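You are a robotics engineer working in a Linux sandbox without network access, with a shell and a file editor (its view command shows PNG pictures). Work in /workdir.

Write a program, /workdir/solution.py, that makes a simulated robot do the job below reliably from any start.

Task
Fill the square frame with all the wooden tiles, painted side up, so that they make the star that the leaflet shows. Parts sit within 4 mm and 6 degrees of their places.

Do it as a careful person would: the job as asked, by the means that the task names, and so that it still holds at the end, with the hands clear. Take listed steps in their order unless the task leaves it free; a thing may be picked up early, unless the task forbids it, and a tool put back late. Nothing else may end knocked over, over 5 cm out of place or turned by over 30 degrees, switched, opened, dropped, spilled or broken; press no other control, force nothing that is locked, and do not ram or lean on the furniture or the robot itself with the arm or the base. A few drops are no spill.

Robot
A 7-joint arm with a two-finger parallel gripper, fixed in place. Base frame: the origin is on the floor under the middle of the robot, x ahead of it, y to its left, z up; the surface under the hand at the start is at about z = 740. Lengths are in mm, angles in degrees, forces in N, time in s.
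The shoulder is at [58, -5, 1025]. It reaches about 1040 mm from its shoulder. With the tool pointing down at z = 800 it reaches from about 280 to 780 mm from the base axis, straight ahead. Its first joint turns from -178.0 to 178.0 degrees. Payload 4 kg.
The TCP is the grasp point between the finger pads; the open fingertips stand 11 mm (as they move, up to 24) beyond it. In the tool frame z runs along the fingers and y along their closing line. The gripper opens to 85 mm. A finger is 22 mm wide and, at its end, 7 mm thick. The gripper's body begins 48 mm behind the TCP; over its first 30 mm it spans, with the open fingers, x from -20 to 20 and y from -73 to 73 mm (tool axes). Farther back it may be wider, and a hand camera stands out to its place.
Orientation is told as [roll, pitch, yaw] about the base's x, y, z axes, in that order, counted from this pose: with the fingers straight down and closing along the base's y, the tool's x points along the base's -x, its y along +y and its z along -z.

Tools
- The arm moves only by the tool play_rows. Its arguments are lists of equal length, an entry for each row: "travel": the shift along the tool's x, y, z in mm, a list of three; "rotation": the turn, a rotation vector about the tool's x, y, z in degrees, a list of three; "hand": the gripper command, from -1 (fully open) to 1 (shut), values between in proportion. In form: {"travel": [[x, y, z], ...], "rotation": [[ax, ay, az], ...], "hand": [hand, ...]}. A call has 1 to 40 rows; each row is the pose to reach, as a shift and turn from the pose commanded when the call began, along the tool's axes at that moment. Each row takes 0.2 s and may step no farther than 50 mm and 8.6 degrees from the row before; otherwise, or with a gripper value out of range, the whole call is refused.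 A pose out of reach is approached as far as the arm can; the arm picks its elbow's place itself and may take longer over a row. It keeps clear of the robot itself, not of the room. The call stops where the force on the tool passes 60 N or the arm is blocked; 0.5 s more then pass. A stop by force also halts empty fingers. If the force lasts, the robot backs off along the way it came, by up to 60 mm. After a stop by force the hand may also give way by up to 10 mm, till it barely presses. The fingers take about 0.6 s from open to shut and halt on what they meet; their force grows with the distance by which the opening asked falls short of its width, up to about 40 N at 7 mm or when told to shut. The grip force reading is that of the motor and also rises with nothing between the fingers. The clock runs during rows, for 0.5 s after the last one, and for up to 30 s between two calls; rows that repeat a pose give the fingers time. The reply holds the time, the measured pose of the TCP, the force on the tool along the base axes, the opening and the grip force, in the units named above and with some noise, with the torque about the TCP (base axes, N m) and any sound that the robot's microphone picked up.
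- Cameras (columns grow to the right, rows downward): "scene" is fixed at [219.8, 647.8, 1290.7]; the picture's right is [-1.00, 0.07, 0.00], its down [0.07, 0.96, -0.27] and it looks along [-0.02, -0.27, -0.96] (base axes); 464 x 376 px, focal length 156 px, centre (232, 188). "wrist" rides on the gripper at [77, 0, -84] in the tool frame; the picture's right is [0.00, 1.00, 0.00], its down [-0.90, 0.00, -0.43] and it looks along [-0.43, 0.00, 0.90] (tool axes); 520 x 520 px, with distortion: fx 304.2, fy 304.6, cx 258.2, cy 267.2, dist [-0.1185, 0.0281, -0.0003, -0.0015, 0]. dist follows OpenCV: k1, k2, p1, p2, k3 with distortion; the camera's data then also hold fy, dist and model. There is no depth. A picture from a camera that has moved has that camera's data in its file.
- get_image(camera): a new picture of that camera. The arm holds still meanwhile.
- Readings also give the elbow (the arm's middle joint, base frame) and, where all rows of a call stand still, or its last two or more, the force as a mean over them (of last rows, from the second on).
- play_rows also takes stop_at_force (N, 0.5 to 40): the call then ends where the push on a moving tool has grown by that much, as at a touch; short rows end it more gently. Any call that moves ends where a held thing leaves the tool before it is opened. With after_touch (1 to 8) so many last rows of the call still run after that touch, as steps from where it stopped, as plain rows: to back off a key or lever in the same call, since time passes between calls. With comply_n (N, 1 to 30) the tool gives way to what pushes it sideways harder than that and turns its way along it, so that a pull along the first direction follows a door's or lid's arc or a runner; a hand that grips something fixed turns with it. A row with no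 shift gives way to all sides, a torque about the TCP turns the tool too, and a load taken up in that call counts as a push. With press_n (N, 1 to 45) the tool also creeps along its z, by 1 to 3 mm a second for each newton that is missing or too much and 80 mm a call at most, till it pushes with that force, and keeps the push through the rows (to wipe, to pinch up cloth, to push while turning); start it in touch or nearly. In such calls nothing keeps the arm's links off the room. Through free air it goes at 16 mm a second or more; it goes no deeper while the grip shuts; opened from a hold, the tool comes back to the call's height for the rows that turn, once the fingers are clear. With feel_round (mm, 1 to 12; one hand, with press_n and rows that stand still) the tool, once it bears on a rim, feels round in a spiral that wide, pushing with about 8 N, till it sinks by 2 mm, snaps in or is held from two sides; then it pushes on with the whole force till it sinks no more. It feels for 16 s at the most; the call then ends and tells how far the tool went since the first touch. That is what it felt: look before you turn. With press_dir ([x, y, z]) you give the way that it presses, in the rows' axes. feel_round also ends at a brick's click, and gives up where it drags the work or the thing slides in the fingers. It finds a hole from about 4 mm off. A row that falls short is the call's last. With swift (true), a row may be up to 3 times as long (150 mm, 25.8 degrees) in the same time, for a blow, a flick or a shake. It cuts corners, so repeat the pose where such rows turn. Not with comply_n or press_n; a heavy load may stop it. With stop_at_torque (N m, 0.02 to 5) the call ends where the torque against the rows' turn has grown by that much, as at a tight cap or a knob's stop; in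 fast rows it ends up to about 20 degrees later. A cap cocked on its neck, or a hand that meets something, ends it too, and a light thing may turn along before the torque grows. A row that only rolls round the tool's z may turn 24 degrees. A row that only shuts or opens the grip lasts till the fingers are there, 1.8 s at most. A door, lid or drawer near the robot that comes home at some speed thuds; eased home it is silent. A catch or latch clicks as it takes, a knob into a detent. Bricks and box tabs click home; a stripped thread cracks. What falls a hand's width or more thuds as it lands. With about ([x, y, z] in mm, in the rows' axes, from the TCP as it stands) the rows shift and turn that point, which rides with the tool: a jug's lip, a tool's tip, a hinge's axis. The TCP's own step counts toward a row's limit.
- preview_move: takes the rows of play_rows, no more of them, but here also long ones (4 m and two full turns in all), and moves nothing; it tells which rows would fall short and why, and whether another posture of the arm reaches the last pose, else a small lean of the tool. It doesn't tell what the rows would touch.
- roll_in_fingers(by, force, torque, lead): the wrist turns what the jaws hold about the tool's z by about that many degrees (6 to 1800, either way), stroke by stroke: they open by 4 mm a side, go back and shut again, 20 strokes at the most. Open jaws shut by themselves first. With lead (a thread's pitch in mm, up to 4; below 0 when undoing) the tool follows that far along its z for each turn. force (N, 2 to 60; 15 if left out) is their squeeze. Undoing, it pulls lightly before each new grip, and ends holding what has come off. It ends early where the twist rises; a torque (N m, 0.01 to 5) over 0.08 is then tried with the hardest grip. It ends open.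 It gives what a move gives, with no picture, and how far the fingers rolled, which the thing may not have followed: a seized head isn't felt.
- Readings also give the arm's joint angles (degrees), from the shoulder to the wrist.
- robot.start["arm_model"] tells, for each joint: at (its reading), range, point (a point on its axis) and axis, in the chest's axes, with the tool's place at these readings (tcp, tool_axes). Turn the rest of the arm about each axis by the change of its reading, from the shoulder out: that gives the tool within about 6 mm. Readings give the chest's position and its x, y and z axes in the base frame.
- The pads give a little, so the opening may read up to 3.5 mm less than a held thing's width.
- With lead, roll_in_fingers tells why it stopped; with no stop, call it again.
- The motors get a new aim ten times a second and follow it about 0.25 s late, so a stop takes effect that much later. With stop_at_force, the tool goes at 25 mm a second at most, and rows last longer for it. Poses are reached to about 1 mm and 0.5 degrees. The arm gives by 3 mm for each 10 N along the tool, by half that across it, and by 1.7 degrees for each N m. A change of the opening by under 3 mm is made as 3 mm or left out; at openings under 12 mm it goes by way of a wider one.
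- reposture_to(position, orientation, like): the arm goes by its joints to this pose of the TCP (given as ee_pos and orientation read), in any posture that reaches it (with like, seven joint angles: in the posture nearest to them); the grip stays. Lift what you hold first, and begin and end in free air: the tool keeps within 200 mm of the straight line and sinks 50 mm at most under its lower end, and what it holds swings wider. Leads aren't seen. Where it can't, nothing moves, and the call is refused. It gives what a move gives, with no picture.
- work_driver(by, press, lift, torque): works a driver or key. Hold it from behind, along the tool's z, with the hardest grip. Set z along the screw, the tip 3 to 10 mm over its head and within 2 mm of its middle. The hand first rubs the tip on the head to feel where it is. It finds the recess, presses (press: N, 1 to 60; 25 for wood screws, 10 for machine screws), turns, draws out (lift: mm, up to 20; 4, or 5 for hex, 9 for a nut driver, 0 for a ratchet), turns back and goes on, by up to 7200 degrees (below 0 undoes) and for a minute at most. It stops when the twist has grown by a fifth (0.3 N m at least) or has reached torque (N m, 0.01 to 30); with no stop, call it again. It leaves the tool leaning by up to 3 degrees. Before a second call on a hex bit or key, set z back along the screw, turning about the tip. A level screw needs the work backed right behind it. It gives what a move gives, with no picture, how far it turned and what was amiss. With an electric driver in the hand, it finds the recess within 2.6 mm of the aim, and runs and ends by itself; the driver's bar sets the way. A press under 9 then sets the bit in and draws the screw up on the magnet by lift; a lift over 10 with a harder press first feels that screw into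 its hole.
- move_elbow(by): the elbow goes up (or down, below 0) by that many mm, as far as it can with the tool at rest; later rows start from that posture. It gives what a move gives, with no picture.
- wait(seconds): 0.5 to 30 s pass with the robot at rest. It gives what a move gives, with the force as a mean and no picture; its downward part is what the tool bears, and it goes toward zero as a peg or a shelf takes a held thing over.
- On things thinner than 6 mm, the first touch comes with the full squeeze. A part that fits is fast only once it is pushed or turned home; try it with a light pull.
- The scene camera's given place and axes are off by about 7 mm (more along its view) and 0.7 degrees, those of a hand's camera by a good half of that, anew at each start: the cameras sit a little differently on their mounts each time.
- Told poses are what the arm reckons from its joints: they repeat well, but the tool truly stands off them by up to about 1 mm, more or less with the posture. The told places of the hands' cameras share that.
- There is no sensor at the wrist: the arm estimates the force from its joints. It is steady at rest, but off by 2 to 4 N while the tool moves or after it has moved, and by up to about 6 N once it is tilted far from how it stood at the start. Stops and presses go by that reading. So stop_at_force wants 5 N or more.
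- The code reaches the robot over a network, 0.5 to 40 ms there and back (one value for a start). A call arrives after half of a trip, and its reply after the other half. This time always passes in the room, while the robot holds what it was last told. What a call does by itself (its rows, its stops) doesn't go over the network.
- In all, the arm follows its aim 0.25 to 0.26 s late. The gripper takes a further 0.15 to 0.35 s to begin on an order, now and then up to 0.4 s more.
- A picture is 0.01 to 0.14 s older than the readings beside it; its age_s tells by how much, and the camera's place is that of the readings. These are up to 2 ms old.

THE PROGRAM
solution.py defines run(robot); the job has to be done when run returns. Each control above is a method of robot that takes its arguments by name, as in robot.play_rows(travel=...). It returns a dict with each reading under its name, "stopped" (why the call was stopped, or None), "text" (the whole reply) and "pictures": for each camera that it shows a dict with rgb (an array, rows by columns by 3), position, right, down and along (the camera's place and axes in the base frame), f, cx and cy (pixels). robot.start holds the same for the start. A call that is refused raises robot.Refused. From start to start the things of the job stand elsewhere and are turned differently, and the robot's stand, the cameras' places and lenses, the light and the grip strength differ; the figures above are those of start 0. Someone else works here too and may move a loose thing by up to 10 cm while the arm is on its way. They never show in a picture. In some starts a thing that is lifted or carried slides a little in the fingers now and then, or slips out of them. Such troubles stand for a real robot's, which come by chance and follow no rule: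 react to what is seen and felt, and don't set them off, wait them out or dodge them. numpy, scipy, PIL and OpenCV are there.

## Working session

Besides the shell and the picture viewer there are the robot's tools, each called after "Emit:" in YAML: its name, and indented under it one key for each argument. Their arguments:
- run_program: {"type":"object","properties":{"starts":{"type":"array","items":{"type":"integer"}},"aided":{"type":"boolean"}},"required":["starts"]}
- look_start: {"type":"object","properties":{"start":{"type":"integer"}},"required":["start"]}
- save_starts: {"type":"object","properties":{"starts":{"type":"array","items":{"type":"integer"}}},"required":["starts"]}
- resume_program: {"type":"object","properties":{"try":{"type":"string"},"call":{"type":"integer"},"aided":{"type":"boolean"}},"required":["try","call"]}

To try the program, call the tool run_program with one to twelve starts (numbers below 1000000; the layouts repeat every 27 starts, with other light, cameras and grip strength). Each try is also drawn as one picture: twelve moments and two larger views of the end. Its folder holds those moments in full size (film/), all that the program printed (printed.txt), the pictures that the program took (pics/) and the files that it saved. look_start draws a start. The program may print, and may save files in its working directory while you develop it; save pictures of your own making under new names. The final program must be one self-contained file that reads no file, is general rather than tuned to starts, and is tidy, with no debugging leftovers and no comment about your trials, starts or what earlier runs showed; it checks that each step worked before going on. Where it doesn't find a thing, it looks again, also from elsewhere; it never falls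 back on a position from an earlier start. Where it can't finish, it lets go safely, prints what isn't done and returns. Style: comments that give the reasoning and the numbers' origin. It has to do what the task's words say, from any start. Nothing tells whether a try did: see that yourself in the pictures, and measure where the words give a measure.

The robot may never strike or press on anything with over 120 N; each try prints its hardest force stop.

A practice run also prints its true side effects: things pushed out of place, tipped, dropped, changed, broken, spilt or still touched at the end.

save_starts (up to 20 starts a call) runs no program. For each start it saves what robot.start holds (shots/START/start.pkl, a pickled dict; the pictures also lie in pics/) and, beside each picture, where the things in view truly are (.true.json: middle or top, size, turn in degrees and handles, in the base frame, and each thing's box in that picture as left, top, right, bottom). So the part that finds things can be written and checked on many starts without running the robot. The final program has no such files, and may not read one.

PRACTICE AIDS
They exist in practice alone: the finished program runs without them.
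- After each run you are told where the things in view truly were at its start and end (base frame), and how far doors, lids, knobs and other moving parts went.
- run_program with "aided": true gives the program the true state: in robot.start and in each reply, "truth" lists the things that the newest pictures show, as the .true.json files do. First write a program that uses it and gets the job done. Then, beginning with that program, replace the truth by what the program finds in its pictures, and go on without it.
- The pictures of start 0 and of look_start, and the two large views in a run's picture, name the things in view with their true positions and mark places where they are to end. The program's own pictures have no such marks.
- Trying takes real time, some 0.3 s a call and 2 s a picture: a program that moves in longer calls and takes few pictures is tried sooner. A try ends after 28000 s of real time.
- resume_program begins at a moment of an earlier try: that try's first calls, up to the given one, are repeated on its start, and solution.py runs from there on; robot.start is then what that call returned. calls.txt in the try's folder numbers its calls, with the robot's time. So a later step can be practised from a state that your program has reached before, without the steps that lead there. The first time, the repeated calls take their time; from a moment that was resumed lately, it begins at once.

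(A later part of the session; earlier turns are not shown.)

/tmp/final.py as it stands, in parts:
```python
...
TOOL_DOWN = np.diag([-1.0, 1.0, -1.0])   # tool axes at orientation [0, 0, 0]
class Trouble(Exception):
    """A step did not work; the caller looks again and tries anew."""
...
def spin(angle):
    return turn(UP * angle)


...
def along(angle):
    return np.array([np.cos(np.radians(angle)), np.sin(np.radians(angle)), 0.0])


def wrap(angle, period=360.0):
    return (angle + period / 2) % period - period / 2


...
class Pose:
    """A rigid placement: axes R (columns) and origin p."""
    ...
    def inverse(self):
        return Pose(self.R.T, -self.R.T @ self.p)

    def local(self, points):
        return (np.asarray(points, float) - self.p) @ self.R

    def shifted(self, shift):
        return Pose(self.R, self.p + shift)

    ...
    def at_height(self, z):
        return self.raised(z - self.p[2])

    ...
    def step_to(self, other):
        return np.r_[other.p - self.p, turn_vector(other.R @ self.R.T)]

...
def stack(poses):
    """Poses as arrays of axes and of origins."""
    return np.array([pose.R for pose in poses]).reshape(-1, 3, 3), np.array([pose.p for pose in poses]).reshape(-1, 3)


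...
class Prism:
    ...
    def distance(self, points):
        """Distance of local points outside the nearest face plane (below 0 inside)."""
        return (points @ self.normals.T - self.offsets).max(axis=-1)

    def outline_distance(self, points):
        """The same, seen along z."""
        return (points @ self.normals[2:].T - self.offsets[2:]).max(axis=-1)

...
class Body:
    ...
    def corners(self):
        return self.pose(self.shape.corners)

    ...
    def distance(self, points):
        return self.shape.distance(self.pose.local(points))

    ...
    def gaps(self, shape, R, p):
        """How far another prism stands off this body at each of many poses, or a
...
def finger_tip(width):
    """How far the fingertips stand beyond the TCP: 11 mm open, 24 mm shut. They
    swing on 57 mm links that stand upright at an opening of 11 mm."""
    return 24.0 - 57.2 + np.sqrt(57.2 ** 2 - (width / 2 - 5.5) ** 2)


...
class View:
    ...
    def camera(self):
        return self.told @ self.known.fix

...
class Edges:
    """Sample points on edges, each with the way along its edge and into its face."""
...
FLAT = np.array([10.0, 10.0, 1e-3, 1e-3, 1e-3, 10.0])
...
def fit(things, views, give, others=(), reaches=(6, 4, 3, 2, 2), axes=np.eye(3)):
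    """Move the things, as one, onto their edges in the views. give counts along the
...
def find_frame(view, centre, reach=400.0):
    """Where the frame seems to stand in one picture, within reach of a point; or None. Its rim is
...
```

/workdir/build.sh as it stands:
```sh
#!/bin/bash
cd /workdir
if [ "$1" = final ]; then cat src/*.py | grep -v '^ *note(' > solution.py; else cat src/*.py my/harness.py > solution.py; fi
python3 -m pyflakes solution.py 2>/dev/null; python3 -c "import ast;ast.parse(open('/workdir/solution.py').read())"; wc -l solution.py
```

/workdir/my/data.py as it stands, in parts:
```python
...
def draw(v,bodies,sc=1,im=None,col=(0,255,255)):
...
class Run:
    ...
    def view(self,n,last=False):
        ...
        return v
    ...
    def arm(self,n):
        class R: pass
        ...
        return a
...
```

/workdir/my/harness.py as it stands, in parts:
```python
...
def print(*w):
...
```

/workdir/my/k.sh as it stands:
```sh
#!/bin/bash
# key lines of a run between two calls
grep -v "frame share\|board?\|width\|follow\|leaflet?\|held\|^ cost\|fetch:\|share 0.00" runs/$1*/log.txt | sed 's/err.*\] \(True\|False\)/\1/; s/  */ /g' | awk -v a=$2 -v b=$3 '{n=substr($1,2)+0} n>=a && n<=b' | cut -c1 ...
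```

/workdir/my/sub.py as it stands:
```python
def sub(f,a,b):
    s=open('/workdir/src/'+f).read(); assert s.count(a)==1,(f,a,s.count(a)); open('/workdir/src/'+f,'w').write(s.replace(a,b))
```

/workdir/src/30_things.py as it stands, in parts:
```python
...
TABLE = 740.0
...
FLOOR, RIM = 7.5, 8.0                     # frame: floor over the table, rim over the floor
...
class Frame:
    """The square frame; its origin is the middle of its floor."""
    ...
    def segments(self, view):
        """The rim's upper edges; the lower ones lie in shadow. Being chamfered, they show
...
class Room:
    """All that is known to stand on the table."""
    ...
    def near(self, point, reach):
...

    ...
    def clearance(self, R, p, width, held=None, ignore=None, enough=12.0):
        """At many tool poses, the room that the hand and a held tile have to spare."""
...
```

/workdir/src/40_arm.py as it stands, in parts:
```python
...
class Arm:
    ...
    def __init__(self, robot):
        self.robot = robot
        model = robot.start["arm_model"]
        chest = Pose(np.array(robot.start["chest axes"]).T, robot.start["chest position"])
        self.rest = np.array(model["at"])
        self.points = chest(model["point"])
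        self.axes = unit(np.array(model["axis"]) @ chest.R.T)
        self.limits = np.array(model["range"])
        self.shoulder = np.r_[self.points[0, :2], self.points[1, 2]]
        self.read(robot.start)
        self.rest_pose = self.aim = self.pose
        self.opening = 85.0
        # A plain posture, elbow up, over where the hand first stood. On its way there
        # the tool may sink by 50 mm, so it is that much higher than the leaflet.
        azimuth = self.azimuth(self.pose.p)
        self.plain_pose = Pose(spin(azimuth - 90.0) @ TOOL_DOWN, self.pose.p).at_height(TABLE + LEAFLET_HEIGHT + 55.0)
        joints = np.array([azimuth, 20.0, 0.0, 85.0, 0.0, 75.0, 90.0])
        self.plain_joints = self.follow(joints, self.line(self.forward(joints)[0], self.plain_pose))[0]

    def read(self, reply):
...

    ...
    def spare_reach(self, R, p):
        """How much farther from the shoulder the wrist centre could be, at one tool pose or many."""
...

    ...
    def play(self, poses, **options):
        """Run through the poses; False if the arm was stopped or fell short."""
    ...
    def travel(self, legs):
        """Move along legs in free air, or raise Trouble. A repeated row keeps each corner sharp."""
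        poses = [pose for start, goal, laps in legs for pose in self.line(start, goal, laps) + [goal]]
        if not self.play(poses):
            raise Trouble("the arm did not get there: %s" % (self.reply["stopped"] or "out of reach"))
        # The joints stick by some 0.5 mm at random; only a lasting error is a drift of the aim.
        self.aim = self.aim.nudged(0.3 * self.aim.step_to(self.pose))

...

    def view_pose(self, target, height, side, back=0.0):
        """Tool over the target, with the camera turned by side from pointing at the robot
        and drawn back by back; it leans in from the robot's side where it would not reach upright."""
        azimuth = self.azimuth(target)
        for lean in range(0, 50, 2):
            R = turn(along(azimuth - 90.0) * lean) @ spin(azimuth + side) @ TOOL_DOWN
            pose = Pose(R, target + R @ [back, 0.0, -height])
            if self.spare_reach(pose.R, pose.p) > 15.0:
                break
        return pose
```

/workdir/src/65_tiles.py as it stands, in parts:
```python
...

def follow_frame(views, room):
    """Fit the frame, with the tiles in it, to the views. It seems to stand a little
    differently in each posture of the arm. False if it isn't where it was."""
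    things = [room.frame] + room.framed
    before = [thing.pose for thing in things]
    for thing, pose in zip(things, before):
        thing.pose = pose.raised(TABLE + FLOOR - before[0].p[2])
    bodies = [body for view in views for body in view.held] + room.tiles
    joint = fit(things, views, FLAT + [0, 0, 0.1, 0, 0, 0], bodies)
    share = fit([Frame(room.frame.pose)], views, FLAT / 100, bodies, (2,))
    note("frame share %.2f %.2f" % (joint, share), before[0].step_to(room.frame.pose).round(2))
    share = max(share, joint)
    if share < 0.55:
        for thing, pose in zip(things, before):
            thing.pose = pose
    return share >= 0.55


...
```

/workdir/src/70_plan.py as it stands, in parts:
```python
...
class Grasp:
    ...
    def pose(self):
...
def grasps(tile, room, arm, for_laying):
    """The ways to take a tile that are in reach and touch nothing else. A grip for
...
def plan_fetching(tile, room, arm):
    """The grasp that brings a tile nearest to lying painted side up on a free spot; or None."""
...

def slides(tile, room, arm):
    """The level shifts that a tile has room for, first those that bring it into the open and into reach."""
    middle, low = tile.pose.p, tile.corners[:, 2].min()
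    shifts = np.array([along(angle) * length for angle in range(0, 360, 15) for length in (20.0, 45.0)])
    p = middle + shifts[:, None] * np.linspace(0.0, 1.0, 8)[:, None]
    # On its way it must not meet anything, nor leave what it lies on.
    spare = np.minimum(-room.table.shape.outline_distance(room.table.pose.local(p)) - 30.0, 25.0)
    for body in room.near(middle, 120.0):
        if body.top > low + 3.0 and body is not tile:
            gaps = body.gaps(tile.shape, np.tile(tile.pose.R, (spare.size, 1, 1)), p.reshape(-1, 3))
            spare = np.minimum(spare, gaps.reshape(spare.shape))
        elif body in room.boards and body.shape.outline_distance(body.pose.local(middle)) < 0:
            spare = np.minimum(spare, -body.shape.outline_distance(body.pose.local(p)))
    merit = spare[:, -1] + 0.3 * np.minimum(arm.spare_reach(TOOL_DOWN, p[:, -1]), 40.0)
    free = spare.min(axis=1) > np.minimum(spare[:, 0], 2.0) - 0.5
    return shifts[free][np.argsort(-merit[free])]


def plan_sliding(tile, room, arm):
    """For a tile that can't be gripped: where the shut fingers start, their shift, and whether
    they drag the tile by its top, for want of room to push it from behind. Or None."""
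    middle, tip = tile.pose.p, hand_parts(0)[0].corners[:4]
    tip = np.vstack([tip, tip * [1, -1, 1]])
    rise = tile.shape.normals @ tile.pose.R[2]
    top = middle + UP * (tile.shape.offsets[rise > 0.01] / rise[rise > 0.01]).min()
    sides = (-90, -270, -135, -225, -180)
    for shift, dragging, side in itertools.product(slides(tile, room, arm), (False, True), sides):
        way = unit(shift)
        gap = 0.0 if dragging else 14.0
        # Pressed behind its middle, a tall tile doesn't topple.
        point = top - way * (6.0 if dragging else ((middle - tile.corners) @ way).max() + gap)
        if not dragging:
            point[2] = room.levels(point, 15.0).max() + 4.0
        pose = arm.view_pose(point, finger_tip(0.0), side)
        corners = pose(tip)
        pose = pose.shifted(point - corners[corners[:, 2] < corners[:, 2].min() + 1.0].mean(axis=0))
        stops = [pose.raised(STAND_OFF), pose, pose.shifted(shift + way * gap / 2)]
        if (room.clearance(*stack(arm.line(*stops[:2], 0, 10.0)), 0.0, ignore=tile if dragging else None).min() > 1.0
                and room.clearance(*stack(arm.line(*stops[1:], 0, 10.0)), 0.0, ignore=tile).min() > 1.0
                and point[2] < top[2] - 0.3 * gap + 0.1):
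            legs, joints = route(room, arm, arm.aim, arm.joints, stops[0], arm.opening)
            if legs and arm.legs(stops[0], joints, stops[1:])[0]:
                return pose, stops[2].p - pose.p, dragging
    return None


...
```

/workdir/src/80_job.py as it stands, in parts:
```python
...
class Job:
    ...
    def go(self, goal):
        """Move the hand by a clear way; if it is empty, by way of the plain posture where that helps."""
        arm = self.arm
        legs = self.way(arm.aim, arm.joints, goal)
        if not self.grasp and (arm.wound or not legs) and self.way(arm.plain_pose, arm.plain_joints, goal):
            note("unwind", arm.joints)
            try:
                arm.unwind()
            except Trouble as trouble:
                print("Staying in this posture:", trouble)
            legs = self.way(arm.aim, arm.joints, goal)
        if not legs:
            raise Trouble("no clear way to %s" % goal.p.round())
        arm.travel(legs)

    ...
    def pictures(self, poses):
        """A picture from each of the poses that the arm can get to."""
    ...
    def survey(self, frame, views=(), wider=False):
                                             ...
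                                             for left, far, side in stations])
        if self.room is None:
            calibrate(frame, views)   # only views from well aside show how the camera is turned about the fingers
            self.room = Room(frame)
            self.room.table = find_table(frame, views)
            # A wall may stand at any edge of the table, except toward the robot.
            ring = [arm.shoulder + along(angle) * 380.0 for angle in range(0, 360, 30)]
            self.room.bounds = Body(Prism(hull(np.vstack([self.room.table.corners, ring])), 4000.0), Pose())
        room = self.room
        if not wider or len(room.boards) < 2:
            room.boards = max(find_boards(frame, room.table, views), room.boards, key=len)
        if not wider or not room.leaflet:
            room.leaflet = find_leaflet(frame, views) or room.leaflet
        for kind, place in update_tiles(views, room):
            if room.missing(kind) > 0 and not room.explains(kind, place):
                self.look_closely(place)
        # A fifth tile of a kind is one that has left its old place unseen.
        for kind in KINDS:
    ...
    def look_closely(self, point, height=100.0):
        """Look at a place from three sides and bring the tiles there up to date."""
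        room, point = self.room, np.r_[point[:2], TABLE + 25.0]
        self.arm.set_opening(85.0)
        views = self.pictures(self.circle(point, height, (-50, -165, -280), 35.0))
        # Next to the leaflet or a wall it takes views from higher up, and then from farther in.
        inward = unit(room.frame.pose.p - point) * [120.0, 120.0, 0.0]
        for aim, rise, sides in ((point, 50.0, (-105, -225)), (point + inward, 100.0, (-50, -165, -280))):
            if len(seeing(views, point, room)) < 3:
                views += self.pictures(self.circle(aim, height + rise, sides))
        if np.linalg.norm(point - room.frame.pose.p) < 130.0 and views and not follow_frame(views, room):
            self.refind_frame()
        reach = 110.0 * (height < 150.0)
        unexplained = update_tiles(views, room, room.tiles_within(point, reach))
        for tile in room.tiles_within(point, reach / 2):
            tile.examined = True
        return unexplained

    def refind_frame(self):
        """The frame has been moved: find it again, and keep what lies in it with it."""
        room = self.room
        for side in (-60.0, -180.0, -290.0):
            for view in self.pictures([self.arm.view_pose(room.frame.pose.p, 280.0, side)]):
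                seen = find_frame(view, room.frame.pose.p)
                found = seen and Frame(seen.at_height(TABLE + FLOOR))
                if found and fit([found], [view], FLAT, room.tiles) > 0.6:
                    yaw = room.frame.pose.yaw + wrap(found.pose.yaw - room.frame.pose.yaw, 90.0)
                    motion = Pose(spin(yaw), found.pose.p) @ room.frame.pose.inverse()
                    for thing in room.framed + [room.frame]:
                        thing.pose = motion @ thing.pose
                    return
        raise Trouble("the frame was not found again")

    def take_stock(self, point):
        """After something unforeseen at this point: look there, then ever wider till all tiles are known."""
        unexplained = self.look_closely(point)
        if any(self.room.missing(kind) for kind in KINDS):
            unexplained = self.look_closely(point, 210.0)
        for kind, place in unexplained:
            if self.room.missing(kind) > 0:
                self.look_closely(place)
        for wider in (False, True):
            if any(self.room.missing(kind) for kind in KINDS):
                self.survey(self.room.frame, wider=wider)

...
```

```bash
cd /workdir && cat > /tmp/t.py <<'EOF'
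exec(open('/workdir/my/data.py').read())
r=Run('034_start520')
ns=[p for p in r.pics if 315<=p<=330]; print(ns)
n=[p for p in r.pics if p>=325][0]
room=r.room(n); arm=r.arm(n)
ims=[draw(r.view(k),room.tiles+room.frame.bodies+room.boards) for k in ns[:3]]
cv2.imwrite('/tmp/a.png',np.hstack(ims)[...,::-1])
t=min(room.tiles,key=lambda t:np.linalg.norm(t.pose.p[:2]-[596,456]))
print('spare',arm.spare_reach(TOOL_DOWN,t.pose.p), 'frame local',room.frame.pose.local(t.corners[:3]), room.leaflet.distance(t.pose.p))
print(len(grasps(t,room,arm,False)))
print(slides(t,room,arm).round())
print(-room.table.shape.outline_distance(room.table.pose.local(t.pose.p)))
for b in room.near(t.pose.p,120): print(type(b).__name__, b.top, b.gaps(t.shape,t.pose.R[None],t.pose.p[None]))
EOF
python3 /tmp/t.py
```

```text
[316, 318, 320, 322, 324, 326, 328, 330]
spare 12.918320269462924 frame local [[ 106.27  -59.86   -7.57]
 [ 151.75  -52.96   -7.57]
 [ 113.18 -105.34   -7.57]] 31.927419112516603
0
[[-14.  14.   0.]
 [-10.  17.   0.]]
332.36546116300565
Body 756.0001134469888 [47.91]
Body 747.5735095346836 [4.27]
Body 755.5732993752596 [4.27]
Body 755.5731746536618 [7.32]
Tile 763.5733194675474 [96.75]
Tile 763.5731071121636 [26.69]
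Tile 763.5731718591977 [37.5]
Tile 763.5735104283115 [75.24]
Tile 756.0000001228467 [-16.]
Body 1006.0 [4.39]
```

View /tmp/a.png

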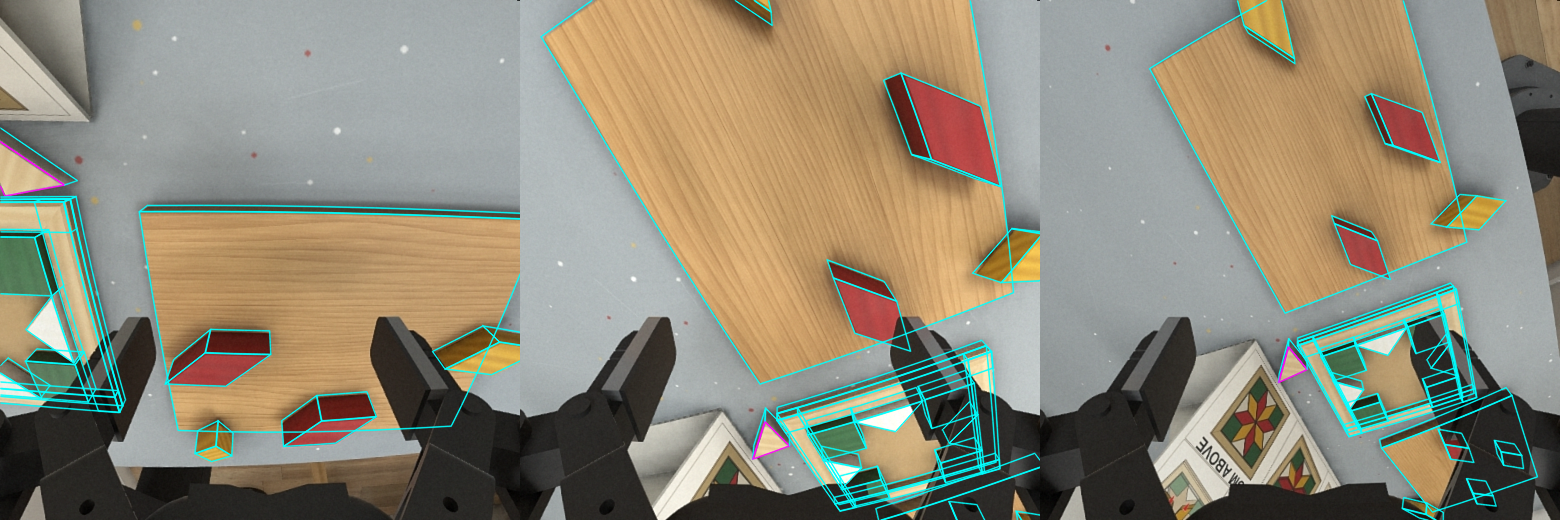

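```bash
cd /workdir && cat > /tmp/e.py <<'EOF'
exec(open('/workdir/my/sub.py').read())
sub('70_plan.py', """    shifts = np.array([along(angle) * length for angle in range(0, 360, 15) for length in (20.0, 45.0)])
""", """    angles = room.frame.pose.yaw + np.arange(0.0, 360.0, 10.0)   # among them those along the frame's sides
    shifts = np.array([along(angle) * length for angle in angles for length in (20.0, 45.0)])
""")
sub('70_plan.py', """    sides = (-90, -270, -135, -225, -180)
    for shift, dragging, side in itertools.product(slides(tile, room, arm), (False, True), sides):
""", """    # By the leaflet, the hand only has room if it leans away and has its camera toward the robot.
    leans, sides = (0, 20), (-90, -270, -135, -225, -180, -45, -310)
    for shift, lean, dragging, side in itertools.product(slides(tile, room, arm), leans, (False, True), sides):
""")
sub('70_plan.py', "pose = arm.view_pose(point, finger_tip(0.0), side)", "pose = arm.view_pose(point, finger_tip(0.0), side, least_lean=lean)")
sub('40_arm.py', """    def view_pose(self, target, height, side, back=0.0):""", """    def view_pose(self, target, height, side, back=0.0, least_lean=0):""")
sub('40_arm.py', "for lean in range(0, 50, 2):", "for lean in range(least_lean, 50, 2):")
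EOF
python3 /tmp/e.py
cat > /tmp/t.py <<'EOF'
exec(open('/workdir/my/data.py').read())
r=Run('034_start520')
n=[p for p in r.pics if p>=325][0]
room=r.room(n); arm=r.arm(n)
t=min(room.tiles,key=lambda t:np.linalg.norm(t.pose.p[:2]-[596,456]))
print(room.leaflet.pose.p, room.leaflet.pose.yaw, room.frame.pose.yaw)
for k in range(5):
    print(slides(t,room,arm).round().tolist())
    t0=time.time()
    g=plan_fetching(t,room,arm)
    if g: print('fetch'); break
    p=plan_sliding(t,room,arm); print(p and (p[0].p,p[0].R[:,2],p[0].R[:,0],p[1],p[2]), time.time()-t0)
    if not p: break
    t.pose=t.pose.shifted(p[1])
EOF
python3 /tmp/t.py
```

```text
[625.92 670.45 740.  ] 36.65616021815712 39.436733390382265
[[-13.0, 15.0, 0.0], [-29.0, 35.0, 0.0], [13.0, -15.0, 0.0], [29.0, -35.0, 0.0], [-10.0, 17.0, 0.0]]
(array([625.33, 419.61, 768.87]), array([ 0.27,  0.2 , -0.94]), array([-0.6,  0.8,  0. ]), array([-17.15,  20.85,   0.  ]), False) 0.49059247970581055
[[13.0, -15.0, 0.0], [-13.0, 15.0, 0.0], [29.0, -35.0, 0.0], [-29.0, 35.0, 0.0], [-10.0, 17.0, 0.0]]
(array([575.  , 481.18, 779.72]), array([ 0.03,  0.02, -1.  ]), array([-1.  ,  0.03, -0.02]), array([ 12.7 , -15.45,   0.  ]), True) 0.378490686416626
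[[-13.0, 15.0, 0.0], [13.0, -15.0, 0.0], [-29.0, 35.0, 0.0], [29.0, -35.0, 0.0], [-10.0, 17.0, 0.0]]
(array([620.89, 425.01, 768.87]), array([ 0.27,  0.21, -0.94]), array([-0.6,  0.8, -0. ]), array([-17.15,  20.85,   0.  ]), False) 0.3983035087585449
[[13.0, -15.0, 0.0], [29.0, -35.0, 0.0], [-13.0, 15.0, 0.0], [-29.0, 35.0, 0.0], [-10.0, 17.0, 0.0], [15.0, -13.0, 0.0]]
(array([570.56, 486.58, 779.72]), array([ 0.03,  0.02, -1.  ]), array([-1.  ,  0.02, -0.02]), array([ 12.7 , -15.45,   0.  ]), True) 0.3831446170806885
[[13.0, -15.0, 0.0], [-13.0, 15.0, 0.0], [-29.0, 35.0, 0.0], [29.0, -35.0, 0.0], [-10.0, 17.0, 0.0]]
(array([565.46, 492.4 , 768.87]), array([ 0.24,  0.24, -0.94]), array([-0.7 ,  0.72, -0.  ]), array([ 17.15, -20.85,   0.  ]), False) 0.38210296630859375
```

```bash
cd /workdir && cat > /tmp/e.py <<'EOF'
exec(open('/workdir/my/sub.py').read())
s=open('src/70_plan.py').read()
a=s.index('def slides('); b=s.index('def plan_sliding(')
s=s[:a]+'''def slides(tile, room, arm):
    """The level shifts that a tile has room for, first those that lead into the open and into reach.
    Getting there may take several; after each one there is a look, as the tile may turn or stay behind."""
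    middle, low, lengths = tile.pose.p, tile.corners[:, 2].min(), np.arange(0.0, 161.0, 8.0)
    ways = np.array([along(room.frame.pose.yaw + angle) for angle in range(0, 360, 10)])
    p = middle + ways[:, None] * lengths[:, None]
    # On its way it must not meet anything, nor leave what it lies on.
    spare = np.minimum(-room.table.shape.outline_distance(room.table.pose.local(p)) - 30.0, 25.0)
    for body in room.near(middle, 230.0):
        if body.top > low + 3.0 and body is not tile:
            gaps = body.gaps(tile.shape, np.tile(tile.pose.R, (spare.size, 1, 1)), p.reshape(-1, 3))
            spare = np.minimum(spare, gaps.reshape(spare.shape))
        elif body in room.boards and body.shape.outline_distance(body.pose.local(middle)) < 0:
            spare = np.minimum(spare, -body.shape.outline_distance(body.pose.local(p)))
    merit = spare + 0.3 * np.minimum(arm.spare_reach(TOOL_DOWN, p), 40.0) - lengths / 20.0
    merit[(np.minimum.accumulate(spare, axis=1) < np.minimum(spare[:, :1], 2.0) - 0.5) | (lengths < 15.0)] = -np.inf
    return [ways[i] * min(lengths[merit[i].argmax()], most) for i in np.argsort(-merit.max(axis=1))
            if merit[i].max() > -np.inf for most in (48.0, 20.0)]


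'''+s[b:]
open('src/70_plan.py','w').write(s)
EOF
python3 /tmp/e.py; sed -i 's/print(slides(t,room,arm).round().tolist())/print(np.round(slides(t,room,arm))[:4].tolist())/' /tmp/t.py; python3 /tmp/t.py
```

```text
[625.92 670.45 740.  ] 36.65616021815712 39.436733390382265
[[-10.0, 12.0, 0.0], [-10.0, 12.0, 0.0], [10.0, -12.0, 0.0], [10.0, -12.0, 0.0]]
(array([625.33, 419.61, 768.87]), array([ 0.27,  0.2 , -0.94]), array([-0.6,  0.8,  0. ]), array([-14.61,  17.76,   0.  ]), False) 0.5403449535369873
[[10.0, -12.0, 0.0], [10.0, -12.0, 0.0], [-10.0, 12.0, 0.0], [-10.0, 12.0, 0.0]]
(array([577.54, 478.09, 779.72]), array([ 0.03,  0.02, -1.  ]), array([-1.  ,  0.04, -0.02]), array([ 10.16, -12.36,   0.  ]), True) 0.4752988815307617
[[-10.0, 12.0, 0.0], [-10.0, 12.0, 0.0], [10.0, -12.0, 0.0], [10.0, -12.0, 0.0]]
(array([620.89, 425.01, 768.87]), array([ 0.27,  0.21, -0.94]), array([-0.6,  0.8, -0. ]), array([-14.61,  17.76,   0.  ]), False) 0.5125787258148193
[[10.0, -12.0, 0.0], [10.0, -12.0, 0.0], [-10.0, 12.0, 0.0], [-10.0, 12.0, 0.0]]
(array([573.1 , 483.49, 779.72]), array([ 0.03,  0.02, -1.  ]), array([-1.  ,  0.03, -0.02]), array([ 10.16, -12.36,   0.  ]), True) 0.45725178718566895
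[[10.0, -12.0, 0.0], [10.0, -12.0, 0.0], [-10.0, 12.0, 0.0], [-10.0, 12.0, 0.0]]
(array([565.46, 492.4 , 768.87]), array([ 0.24,  0.24, -0.94]), array([-0.7 ,  0.72, -0.  ]), array([ 14.61, -17.76,   0.  ]), False) 0.46818995475769043
```

```bash
cd /workdir && cat > /tmp/t2.py <<'EOF'
exec(open('/workdir/my/data.py').read())
r=Run('034_start520')
n=[p for p in r.pics if p>=325][0]
room=r.room(n); arm=r.arm(n)
t=min(room.tiles,key=lambda t:np.linalg.norm(t.pose.p[:2]-[596,456]))
F=room.frame.pose
print(F.local(room.leaflet.corners).round())
oc=Room.clearance
def cl(self,R,p,width,**k):
    o=oc(self,R,p,width,**k)
    if len(p):
        i=o.argmax(); print(len(p),width,o.max().round(1),F.local(p[i]).round(), (F.R.T@R[i]).round(2).T.tolist())
    return o
Room.clearance=cl
print(len(grasps(t,room,arm,False)))
Room.clearance=oc
for nm in ('leaflet',):
    l=room.leaflet; room.leaflet=None; g=grasps(t,room,arm,False); print('no leaflet',len(g)); room.leaflet=l
    for x in sorted(g,key=lambda g:g.cost)[:8]: print(x.width,x.opening,round(x.cost,1),F.local(x.pose.p).round(),(F.R.T@x.pose.R).round(2).T.tolist(), room.clearance(*stack([x.pose]),x.opening))
EOF
python3 /tmp/t2.py
```

```text
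[[ 152. -130.   -8.]
 [ 392. -142.   -8.]
 [ 272. -136.  258.]
 [ 173.  290.   -8.]
 [ 413.  278.   -8.]
 [ 293.  284.  258.]]
312 32.526911934581186 -2.6 [119. -70.  30.] [[-0.58, -0.79, -0.21], [-0.81, 0.59, -0.0], [0.12, 0.17, -0.98]]
186 46.0 -3.1 [128. -49.  21.] [[0.13, -0.86, 0.5], [-0.99, -0.15, -0.0], [0.08, -0.49, -0.87]]
312 46.0 0.0 [117. -81.  26.] [[-0.99, -0.15, -0.0], [-0.15, 0.99, -0.0], [0.0, -0.0, -1.0]]
312 65.05382386916237 -3.1 [122. -72.  22.] [[0.6, -0.44, 0.67], [-0.59, -0.81, 0.0], [0.54, -0.4, -0.74]]
0
no leaflet 32
65.05382386916237 82.05382386916237 3.2 [135. -81.  17.] [[0.81, -0.59, 0.0], [-0.59, -0.81, 0.0], [0.0, -0.0, -1.0]] [-17.52]
65.05382386916237 82.05382386916237 3.3 [134. -80.  17.] [[0.8, -0.59, 0.1], [-0.59, -0.81, 0.0], [0.08, -0.06, -0.99]] [-16.56]
65.05382386916237 82.05382386916237 3.4 [132. -79.  17.] [[0.79, -0.58, 0.21], [-0.59, -0.81, 0.0], [0.17, -0.12, -0.98]] [-15.5]
65.05382386916237 82.05382386916237 3.4 [135. -81.  20.] [[0.81, -0.59, 0.0], [-0.59, -0.81, 0.0], [0.0, -0.0, -1.0]] [-16.28]
65.05382386916237 82.05382386916237 3.4 [131. -78.  17.] [[0.77, -0.56, 0.31], [-0.59, -0.81, 0.0], [0.25, -0.18, -0.95]] [-14.34]
65.05382386916237 82.05382386916237 3.5 [135. -81.  17.] [[-0.81, 0.59, -0.0], [0.59, 0.81, -0.0], [0.0, -0.0, -1.0]] [-17.52]
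65.05382386916237 82.05382386916237 3.5 [133. -80.  20.] [[0.8, -0.59, 0.1], [-0.59, -0.81, 0.0], [0.08, -0.06, -0.99]] [-15.1]
65.05382386916237 82.05382386916237 3.6 [134. -80.  17.] [[-0.8, 0.59, -0.1], [0.59, 0.81, -0.0], [0.08, -0.06, -0.99]] [-16.56]
```

```bash
cd /workdir && cat > /tmp/e.py <<'EOF'
exec(open('/workdir/my/sub.py').read())
s=open('src/70_plan.py').read()
a=s.index('def slides('); b=s.index('def plan_sliding(')
s=s[:a]+'''def slides(tile, room, arm):
    """The level shifts that a tile has room for: first those after which it can be
    gripped, and among equals those that bring it into the open and into reach."""
    start, low = tile.pose, tile.corners[:, 2].min()
    shifts = np.array([along(room.frame.pose.yaw + angle) * length
                       for angle in range(0, 360, 15) for length in (20.0, 45.0, 70.0)])
    p = start.p + shifts[:, None] * np.linspace(0.0, 1.0, 10)[:, None]
    # On its way it must not meet anything, nor leave what it lies on.
    spare = np.minimum(-room.table.shape.outline_distance(room.table.pose.local(p)) - 30.0, 25.0)
    for body in room.near(start.p, 140.0):
        if body.top > low + 3.0 and body is not tile:
            gaps = body.gaps(tile.shape, np.tile(start.R, (spare.size, 1, 1)), p.reshape(-1, 3))
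            spare = np.minimum(spare, gaps.reshape(spare.shape))
        elif body in room.boards and body.shape.outline_distance(body.pose.local(start.p)) < 0:
            spare = np.minimum(spare, -body.shape.outline_distance(body.pose.local(p)))
    merit = spare[:, -1] + 0.3 * np.minimum(arm.spare_reach(TOOL_DOWN, p[:, -1]), 40.0)
    merit -= np.linalg.norm(shifts, axis=1) / 10.0
    free = np.flatnonzero(spare.min(axis=1) > np.minimum(spare[:, 0], 2.0) - 0.5)
    for i in free[np.argsort(-merit[free])][:24]:
        tile.pose = start.shifted(shifts[i])
        merit[i] += 50.0 * bool(grasps(tile, room, arm, False))
    tile.pose = start
    return shifts[free[np.argsort(-merit[free])]]


'''+s[b:]
open('src/70_plan.py','w').write(s)
EOF
python3 /tmp/e.py; python3 /tmp/t.py
```

```text
[625.92 670.45 740.  ] 36.65616021815712 39.436733390382265
[[-13.0, 15.0, 0.0], [13.0, -15.0, 0.0], [-29.0, 35.0, 0.0], [29.0, -35.0, 0.0]]
(array([625.33, 419.61, 768.87]), array([ 0.27,  0.2 , -0.94]), array([-0.6,  0.8,  0. ]), array([-17.15,  20.85,   0.  ]), False) 1.614659309387207
[[13.0, -15.0, 0.0], [-13.0, 15.0, 0.0], [29.0, -35.0, 0.0], [-29.0, 35.0, 0.0]]
(array([575.  , 481.18, 779.72]), array([ 0.03,  0.02, -1.  ]), array([-1.  ,  0.03, -0.02]), array([ 12.7 , -15.45,   0.  ]), True) 1.82035493850708
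[[-13.0, 15.0, 0.0], [13.0, -15.0, 0.0], [-29.0, 35.0, 0.0], [29.0, -35.0, 0.0]]
(array([620.89, 425.01, 768.87]), array([ 0.27,  0.21, -0.94]), array([-0.6,  0.8, -0. ]), array([-17.15,  20.85,   0.  ]), False) 1.5830345153808594
[[-8.0, 18.0, 0.0], [13.0, -15.0, 0.0], [-13.0, 15.0, 0.0], [29.0, -35.0, 0.0]]
(array([576.67, 476.33, 780.87]), array([ 0.25,  0.23, -0.94]), array([-0.68,  0.74, -0.  ]), array([-8.27, 18.21,  0.  ]), True) 2.206739664077759
[[-13.0, 15.0, 0.0], [-29.0, 35.0, 0.0], [-44.0, 54.0, 0.0], [8.0, -18.0, 0.0]]
fetch: cost 12.3, of it release 9.0, fall 45 46.0 [ 0.07  0.08 -0.99] [-0.98  0.    0.21]
fetch
```

```bash
cd /workdir && ls runs | tr '\n' ' ' | tail -c 900; cat > /tmp/t.py <<'EOF'
exec(open('/workdir/my/data.py').read())
import sys
note=lambda *a: None
for name in sys.argv[1:]:
    r=Run(name); out=[]
    for n in r.pics:
        c=r.calls[n-1][2]
        if 'room' not in c.get('snap',{}) or 'wrist' not in c['pictures']: continue
        room=r.room(n); v=r.view(n)
        others=room.tiles+room.boards+[room.leaflet]+v.held
        k=len(Edges(room.frame.segments(v),v,others).points)
        if k<40: continue
        f=Frame(room.frame.pose); sh=fit([f],[v],FLAT,others)
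        out.append((n,k,sh,np.linalg.norm(f.pose.p-room.frame.pose.p),np.linalg.norm(v.camera.p-f.pose.p)))
    o=np.array(out)
    print(name,len(o))
    for lo,hi in ((40,80),(80,120),(120,200),(200,400)):
        m=(o[:,1]>=lo)&(o[:,1]<hi)
        if m.any(): print('  ',lo,m.sum(),'share pct',np.percentile(o[m,2],[0,10,50]).round(2),'move',np.percentile(o[m,3],[50,90,100]).round(1), [int(x) for x in o[m&(o[:,2]<0.55),0]][:14])
EOF
for n in 030_start316 030_start424 030_start466 030_start499 034_start524 034_start527; do python3 /tmp/t.py $n > /tmp/o_$n.txt 2>&1 & done; wait; echo; cat /tmp/o_03*.txt
```

```text
85 020_start202 020_start221 021_start202 021_start214 021_start221 022_start201 022_start203 022_start206 022_start207 022_start208 022_start209 022_start216 022_start219 022_start222 022_start223 022_start224 022_start225 023_start206 023_start207 023_start219 023_start224 023_start300 023_start301 023_start302 023_start303 023_start304 023_start305 023_start306 023_start307 024_start308 024_start309 024_start310 024_start311 024_start312 024_start313 024_start314 024_start315 024_start316 024_start317 024_start318 024_start319 030_start316 030_start420 030_start424 030_start428 030_start460 030_start466 030_start474 030_start494 030_start499 031_start209 031_start221 031_start301 031_start474 032_start209 032_start221 032_start316 033_start221 033_start520 033_start521 033_start522 033_start523 033_start524 034_start520 034_start523 034_start524 034_start525 034_start526 034_start527 
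030_start316 53
   40 9 share pct [0.71 0.79 0.91] move [0.4 1.  1.5] []
   80 15 share pct [0.65 0.84 0.93] move [0.3 0.6 0.7] []
   120 26 share pct [0.75 0.81 0.94] move [0.3 0.4 0.4] []
   200 3 share pct [0.95 0.96 0.96] move [0.3 0.4 0.4] []
030_start424 63
   40 7 share pct [0.78 0.79 0.89] move [0.5 0.7 0.8] []
   80 19 share pct [0.63 0.91 0.93] move [0.3 0.5 0.6] []
   120 28 share pct [0.73 0.84 0.95] move [0.2 0.5 0.6] []
   200 9 share pct [0.8  0.85 0.96] move [0.2 0.3 0.4] []
030_start466 48
   40 6 share pct [0.9  0.91 0.92] move [0.3 0.5 0.6] []
   80 12 share pct [0.6  0.72 0.93] move [0.3 0.9 0.9] []
   120 22 share pct [0.72 0.77 0.95] move [0.2 0.5 1. ] []
   200 8 share pct [0.85 0.88 0.96] move [0.3 0.6 0.6] []
030_start499 45
   40 2 share pct [0.9 0.9 0.9] move [0.4 0.6 0.6] []
   80 16 share pct [0.58 0.92 0.94] move [0.3 0.5 1.6] []
   120 24 share pct [0.66 0.72 0.91] move [0.2 0.4 0.5] []
   200 3 share pct [0.9  0.91 0.97] move [0.3 0.4 0.5] []
034_start524 1568
   40 22 share pct [0.75 0.79 0.84] move [0.4 0.7 0.9] []
   80 105 share pct [0.49 0.57 0.67] move [0.4 1.1 1.9] [1834, 2782, 3050]
   120 402 share pct [0.52 0.6  0.69] move [0.7 1.3 6. ] [3442]
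   200 1039 share pct [0.47 0.59 0.67] move [0.4 1.1 5.8] [274, 280, 322, 426, 500, 576, 590, 703, 822, 858, 932, 992, 994, 1080]
034_start527 231
   40 50 share pct [0.58 0.82 0.9 ] move [0.5 1.2 8.7] []
   80 70 share pct [0.62 0.76 0.93] move [0.3 0.8 1.8] []
   120 97 share pct [0.61 0.79 0.92] move [0.3 0.7 4.4] []
   200 14 share pct [0.88 0.88 0.93] move [0.3 0.6 0.8] []
```

```bash
cd /workdir && cat > /tmp/t.py <<'EOF'
exec(open('/workdir/my/data.py').read())
note=lambda *a: None
r=Run('034_start524')
for n in r.pics:
    if not 140<n<300: continue
    c=r.calls[n-1][2]
    room=r.room(n); v=r.view(n)
    others=room.tiles+room.boards+[room.leaflet]+v.held
    k=len(Edges(room.frame.segments(v),v,others).points)
    if k<40: continue
    f=Frame(room.frame.pose); sh=fit([f],[v],FLAT,others)
    print(n,k,round(sh,2),room.frame.pose.step_to(f.pose).round(1)[[0,1,5]],room.frame.pose.p.round(1),round(room.frame.pose.yaw,1),len(room.tiles))
EOF
python3 /tmp/t.py | head -50; bash my/k.sh 034_start524 130 300 | cut -c1-170 | head -30; grep -i frame runs/034_start524/printed.txt | head
```

```text
141 150 0.96 [-0.4 -0.2  0. ] [423.2 536.  747.5] 45.0 16
145 156 0.95 [0.1 0.1 0. ] [423.2 536.  747.5] 45.0 16
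147 125 0.96 [-0.4  0.1 -0. ] [423.2 536.  747.5] 45.0 16
149 253 0.9 [-2.1 -1.1  0. ] [423.2 536.  747.5] 45.0 16
160 160 0.67 [-0.3 -5.4 -6.4] [423.2 536.  747.5] 45.0 16
162 169 0.78 [-0.3 -5.  -6.4] [423.2 536.  747.5] 45.0 16
164 139 0.56 [-1.3 -5.8 -6.4] [423.2 536.  747.5] 45.0 16
166 317 0.62 [-1.2 -5.7 -6.5] [423.2 536.  747.5] 45.0 15
168 341 0.7 [-0.1 -5.3 -6.4] [423.2 536.  747.5] 45.0 15
170 259 0.6 [-0.4 -4.9 -6.5] [423.2 536.  747.5] 45.0 15
172 312 0.62 [-0.4 -5.2 -6.5] [423.2 536.  747.5] 45.0 15
174 309 0.67 [-0.2 -5.1 -6.4] [423.2 536.  747.5] 45.0 15
176 237 0.64 [-1.3 -5.7 -6.4] [423.2 536.  747.5] 45.0 15
178 207 0.61 [-1.  -0.8  0. ] [422.9 530.9 747.5] 38.5 15
180 269 0.67 [ 0.5 -0.1  0. ] [422.9 530.9 747.5] 38.5 15
182 302 0.58 [-0.2 -0.2  0. ] [422.9 530.9 747.5] 38.5 15
184 214 0.64 [-0.3 -0.2  0.1] [422.9 530.7 747.6] 38.4 15
186 121 0.57 [-0.6 -0.4  0.1] [422.9 530.7 747.6] 38.4 15
188 204 0.76 [0.2 0.4 0.1] [422.9 530.7 747.6] 38.4 15
190 204 0.73 [0.2 0.4 0. ] [422.6 530.5 747.5] 38.5 15
192 113 0.77 [ 0.1 -0.3  0. ] [422.6 530.5 747.5] 38.5 15
194 211 0.62 [ 0.2 -0.1 -0. ] [422.6 530.5 747.5] 38.5 15
196 163 0.67 [0.7 0.2 0. ] [422.6 530.5 747.5] 38.5 15
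200 156 0.59 [0.7 0.2 0.1] [422.6 530.5 747.5] 38.5 15
202 62 0.82 [ 0.1 -0.1 -0.1] [422.6 530.5 747.5] 38.5 15
204 350 0.68 [-0.1  0.3  0. ] [422.6 530.5 747.5] 38.5 15
206 344 0.66 [-0.1 -0.1  0.1] [422.6 530.5 747.5] 38.5 15
210 156 0.68 [ 1.2  0.5 -0.1] [422.6 530.5 747.5] 38.5 15
212 218 0.73 [ 0.4  0.7 -0. ] [422.6 530.5 747.5] 38.5 15
214 350 0.69 [ 0.8  0.4 -0. ] [422.6 530.5 747.5] 38.5 15
216 311 0.62 [0.3 0.2 0. ] [422.6 530.5 747.5] 38.5 15
218 280 0.68 [ 0.6  0.4 -0. ] [422.6 530.5 747.5] 38.5 15
220 184 0.63 [-0.5 -0.5 -0. ] [422.6 530.5 747.5] 38.5 15
222 260 0.7 [-0.8 -0.5  0. ] [422.9 530.8 747.5] 38.5 15
224 310 0.65 [0.4 0.2 0. ] [422.9 530.8 747.5] 38.5 15
226 308 0.56 [-0.3 -0.3  0. ] [422.9 530.8 747.5] 38.5 15
228 271 0.58 [-0.3 -0.2 -0. ] [423.2 531.  747.6] 38.5 15
230 254 0.67 [ 0.   0.1 -0. ] [423.2 531.  747.6] 38.5 15
232 190 0.6 [-1.2 -0.7 -0. ] [423.2 531.  747.6] 38.5 15
234 277 0.7 [-0.8 -0.4  0. ] [423.  530.9 747.5] 38.5 15
236 308 0.66 [0.3 0.1 0. ] [423.  530.9 747.5] 38.5 15
238 309 0.58 [-0.  -0.2  0. ] [423.  530.9 747.5] 38.5 15
240 328 0.57 [-0.2  0.  -0. ] [423.1 530.9 747.5] 38.5 15
242 338 0.66 [ 0. -0. -0.] [423.1 530.9 747.5] 38.5 15
244 284 0.68 [-1.  -0.5  0. ] [423.1 530.9 747.5] 38.5 15
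246 237 0.74 [0.1 0.1 0. ] [423.  530.9 747.5] 38.5 15
248 186 0.69 [-0.7 -0.8  0. ] [423.  530.9 747.5] 38.5 15
250 232 0.68 [-0.4 -0.2  0. ] [423.  530.9 747.5] 38.5 15
252 216 0.62 [-0.4 -0.5 -0. ] [423.1 531.  747.5] 38.5 15
254 125 0.58 [-0.9 -1.1  0. ] [423.1 531.  747.5] 38.5 15
[130 321] trouble: Leaving out a view: the arm did not get there: out of reach
[131 322] trouble: Leaving out a view: the arm did not get there: out of reach
[132 323] trouble: Leaving out a view: the arm did not get there: out of reach
[133 324] trouble: Leaving out a view: the arm did not get there: out of reach
[134 324] trouble: Leaving out a view: the arm did not get there: out of reach
[135 325] trouble: Leaving out a view: the arm did not get there: out of reach
[135 325] take white triangle [250.5 544.2 755.8] tilt 39 cost 8.1 [ 0.47 0.65 -0.59] 82.05382386916237
[138 334] TROUBLE the white triangle is not where it was
[141 340] unwind [ 41.6 57.5 -57.2 72.4 -132.8 -74.2 52.6]
[147 361] tile? white triangle [264. 546. 762.] 3 share 0.96 area 816 [260.6 548.8 754. ] 27
[147 361] take white triangle [260.6 548.8 754. ] tilt 27 cost 4.2 [ 0.41 0.46 -0.79] 82.05382386916237
[153 377] TROUBLE the fingers did not close on the white triangle as they should
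[155 381] unwind [ 44.3 62.7 -63.5 118.3 113.7 70.9 26.6]
[164 403] tile? red diamond [299. 610. 762.] 3 share 0.90 area 2013 [296. 609.7 757.2] 93
[164 403] tile? white triangle [270. 563. 762.] 3 share 0.96 area 773 [274.5 556.3 748. ] 0
[164 403] tile? white triangle [334. 522. 762.] 3 share 0.63 area 441 [336.9 527. 748. ] 180
[170 415] tile? white triangle [347. 495. 762.] 3 share 0.38 area 858 [331.3 503.4 754.7] 81
[170 415] tile? white triangle [316. 527. 762.] 3 share 0.65 area 579 [334.8 529. 748. ] 180
[170 415] tile? white triangle [476. 640. 762.] 3 share 0.58 area 280 [469.2 654.8 746.2] 168
[170 415] tile? white triangle [403. 658. 762.] 3 share 0.67 area 316 [453.3 665.6 748.6] 175
[176 429] tile? white triangle [360. 464. 762.] 3 share 0.36 area 403 [388.6 461. 747.3] 178
[176 429] tile? white triangle [322. 515. 762.] 3 share 0.25 area 742 [302.7 534.4 752.8] 58
[176 429] tile? white triangle [383. 471. 762.] 3 share 0.19 area 751 [369.8 451.4 754.6] 58
[176 429] tile? white triangle [358. 495. 762.] 3 share 0.20 area 380 [379. 473.5 748. ] 180
[182 441] tile? white triangle [359. 466. 762.] 2 share 0.20 area 554 [365.4 473.2 748.9] 116
[182 441] tile? white triangle [311. 526. 762.] 3 share 0.28 area 902 [289.5 548.1 753. ] 62
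[182 441] tile? white triangle [348. 507. 762.] 3 share 0.10 area 768 [326.8 509.7 748. ] 0
[188 454] tile? white triangle [490. 635. 762.] 3 share 0.57 area 438 [497.2 616.7 749.3] 171
[194 465] tile? white triangle [495. 623. 762.] 2 share 0.64 area 392 [510. 601.4 748. ] 180
[194 465] tile? white triangle [292. 543. 762.] 2 share 0.95 area 826 [274.7 556.2 748. ] 0
```

```bash
cd /workdir && cat > /tmp/e.py <<'EOF'
exec(open('/workdir/my/sub.py').read())
sub('40_arm.py', """        self.opening = 85.0
        # A plain""", """        self.opening = 85.0
        self.stuck = False   # the last way through free air fell short
        # A plain""")
sub('40_arm.py', """        if not self.play(poses):
            raise Trouble("the arm did""", """        self.stuck = not self.play(poses)
        if self.stuck:
            raise Trouble("the arm did""")
sub('80_job.py', "(arm.wound or not legs)", "(arm.wound or arm.stuck or not legs)")
sub('65_tiles.py', '''def follow_frame(views, room):
    """Fit the frame, with the tiles in it, to the views. It seems to stand a little
    differently in each posture of the arm. False if it isn't where it was."""''',
'''def follow_frame(views, room, least_share=0.55):
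    """Fit the frame, with the tiles in it, to the views. It seems to stand up to 2 mm
    differently in each posture of the arm. False if it isn't where it was."""''')
sub('65_tiles.py', """    share = max(share, joint)
    if share < 0.55:
        for thing, pose in zip(things, before):
            thing.pose = pose
    return share >= 0.55
""", """    # After a real move, the fit may have taken one edge of the rim for the other.
    stayed = max(share, joint) > least_share and np.linalg.norm(before[0].step_to(room.frame.pose)) < 3.5
    if not stayed:
        for thing, pose in zip(things, before):
            thing.pose = pose
    return stayed
""")
sub('80_job.py', """        if np.linalg.norm(point - room.frame.pose.p) < 130.0 and views and not follow_frame(views, room):
            self.refind_frame()
""", """        self.check_frame(views)
""")
sub('80_job.py', """        room = self.room
        if not wider or len(room.boards) < 2:""", """        else:
            self.check_frame(views)
        room = self.room
        if not wider or len(room.boards) < 2:""")
s=open('src/80_job.py').read()
a=s.index('    def refind_frame('); b=s.index('    def take_stock(')
s=s[:a]+'''    def check_frame(self, views):
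        """Make sure of the frame, if any of the views show a quarter of its edges. Shifted
        by the width of its rim it would still fit by two thirds, so that is too little."""
        room = self.room
        others = room.tiles + room.boards + [room.leaflet] * bool(room.leaflet)
        views = [view for view in views if len(Edges(room.frame.segments(view), view, others).points) > 90]
        if views and not follow_frame(views, room, 0.75):
            self.refind_frame()

    def refind_frame(self):
        """The frame may have been moved: find it again, and keep what lies in it with it."""
        room, before = self.room, self.room.frame.pose
        for side in (-60.0, -180.0, -290.0):
            for view in self.pictures([self.arm.view_pose(before.p, 280.0, side)]):
                guesses = [Frame(pose.at_height(TABLE + FLOOR)) for pose in (before, find_frame(view, before.p)) if pose]
                shares = [fit([guess], [view], FLAT, room.tiles + view.held) for guess in guesses]
                note("refind", shares, [guess.pose.p.round(1) for guess in guesses])
                if max(shares) > 0.8 - 0.2 * (len(guesses) > 1):
                    found = guesses[np.argmax(shares)].pose
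                    motion = Pose(spin(before.yaw + wrap(found.yaw - before.yaw, 90.0)), found.p) @ before.inverse()
                    for thing in room.framed + [room.frame]:
                        thing.pose = motion @ thing.pose
                    return
        raise Trouble("the frame was not found again")

'''+s[b:]
open('src/80_job.py','w').write(s)
EOF
python3 /tmp/e.py; ./build.sh dev
cat > /tmp/t.py <<'EOF'
exec(open('/workdir/my/data.py').read())
note=lambda *a: None
r=Run('034_start524')
for n in (166,168,204,214,242):
    room=r.room(149); v=r.view(n); s=find_frame(v,room.frame.pose.p)
    g=[Frame(p.at_height(747.5)) for p in (room.frame.pose,s) if p]
    print(n,[ (round(fit([x],[v],FLAT,room.tiles),2),x.pose.p.round(1),round(x.pose.yaw,1)) for x in g])
for name in ('030_start316','030_start424','030_start466','030_start499','030_start420','030_start428'):
  r=Run(name)
  for n in r.pics[-3:]:
    room=r.room(n); v=r.view(n); s=find_frame(v,room.frame.pose.p)
    g=[Frame(p.at_height(747.5)) for p in (room.frame.pose,s) if p]
    print(name,n,[ (round(fit([x],[v],FLAT,room.tiles),2),x.pose.p.round(1),round(x.pose.yaw,1)) for x in g])
EOF
python3 /tmp/t.py
```

```text
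2184 solution.py
166 [(np.float64(0.62), array([422. , 530.3, 747.5]), np.float64(38.5)), (np.float64(0.98), array([439.2, 544. , 747.5]), np.float64(38.5))]
168 [(np.float64(0.7), array([423.1, 530.7, 747.5]), np.float64(38.5)), (np.float64(0.96), array([439.6, 543.8, 747.5]), np.float64(38.5))]
204 [(np.float64(0.68), array([422.4, 530.9, 747.5]), np.float64(38.5)), (np.float64(0.98), array([439.3, 544.3, 747.5]), np.float64(38.5))]
214 [(np.float64(0.69), array([423.4, 530.9, 747.5]), np.float64(38.5)), (np.float64(0.98), array([439.9, 544.1, 747.5]), np.float64(38.5))]
242 [(np.float64(0.66), array([423.2, 530.9, 747.5]), np.float64(38.5)), (np.float64(0.97), array([439.6, 543.9, 747.5]), np.float64(38.5))]
030_start316 362 [(np.float64(0.91), array([437. , 468.8, 747.5]), np.float64(39.7)), (np.float64(0.91), array([437. , 468.8, 747.5]), np.float64(39.7))]
030_start316 364 [(np.float64(0.91), array([437. , 468.9, 747.5]), np.float64(39.7))]
030_start316 366 [(np.float64(0.82), array([437.3, 468.9, 747.5]), np.float64(39.7)), (np.float64(0.82), array([437.3, 468.9, 747.5]), np.float64(39.7))]
030_start424 389 [(np.float64(0.85), array([436.8, 468.5, 747.5]), np.float64(39.7)), (np.float64(0.86), array([436.8, 468.5, 747.5]), np.float64(39.7))]
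030_start424 391 [(np.float64(0.86), array([436.6, 468.9, 747.5]), np.float64(39.7))]
030_start424 393 [(np.float64(0.82), array([437.2, 468.5, 747.5]), np.float64(39.7)), (np.float64(0.82), array([437.2, 468.5, 747.5]), np.float64(39.7))]
030_start466 335 [(np.float64(0.95), array([455.6, 433.5, 747.5]), np.float64(39.5)), (np.float64(0.94), array([455.6, 433.5, 747.5]), np.float64(39.5))]
030_start466 337 [(np.float64(0.82), array([455.8, 433.5, 747.5]), np.float64(39.5))]
030_start466 339 [(np.float64(0.97), array([455.5, 433.4, 747.5]), np.float64(39.5))]
030_start499 350 [(np.float64(0.84), array([301.4, 496.7, 747.5]), np.float64(45.2))]
030_start499 352 [(np.float64(0.83), array([301. , 497. , 747.5]), np.float64(45.1)), (np.float64(0.83), array([301. , 497. , 747.5]), np.float64(45.1))]
030_start499 354 [(np.float64(0.77), array([300.9, 496.9, 747.5]), np.float64(45.1))]
030_start420 397 [(np.float64(0.97), array([353.4, 464.5, 747.5]), np.float64(44.9))]
030_start420 399 [(np.float64(0.86), array([353.3, 464.3, 747.5]), np.float64(44.9)), (np.float64(0.86), array([353.3, 464.3, 747.5]), np.float64(44.9))]
030_start420 401 [(np.float64(0.96), array([353.4, 464.4, 747.5]), np.float64(44.9)), (np.float64(0.96), array([353.4, 464.4, 747.5]), np.float64(44.9))]
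030_start428 433 [(np.float64(0.82), array([427. , 465.7, 747.5]), np.float64(52.3))]
030_start428 435 [(np.float64(0.93), array([427.1, 465.5, 747.5]), np.float64(52.3)), (np.float64(0.92), array([427.1, 465.5, 747.5]), np.float64(52.3))]
030_start428 437 [(np.float64(0.9), array([427.2, 465.7, 747.5]), np.float64(52.2)), (np.float64(0.9), array([427.2, 465.7, 747.5]), np.float64(52.2))]
```

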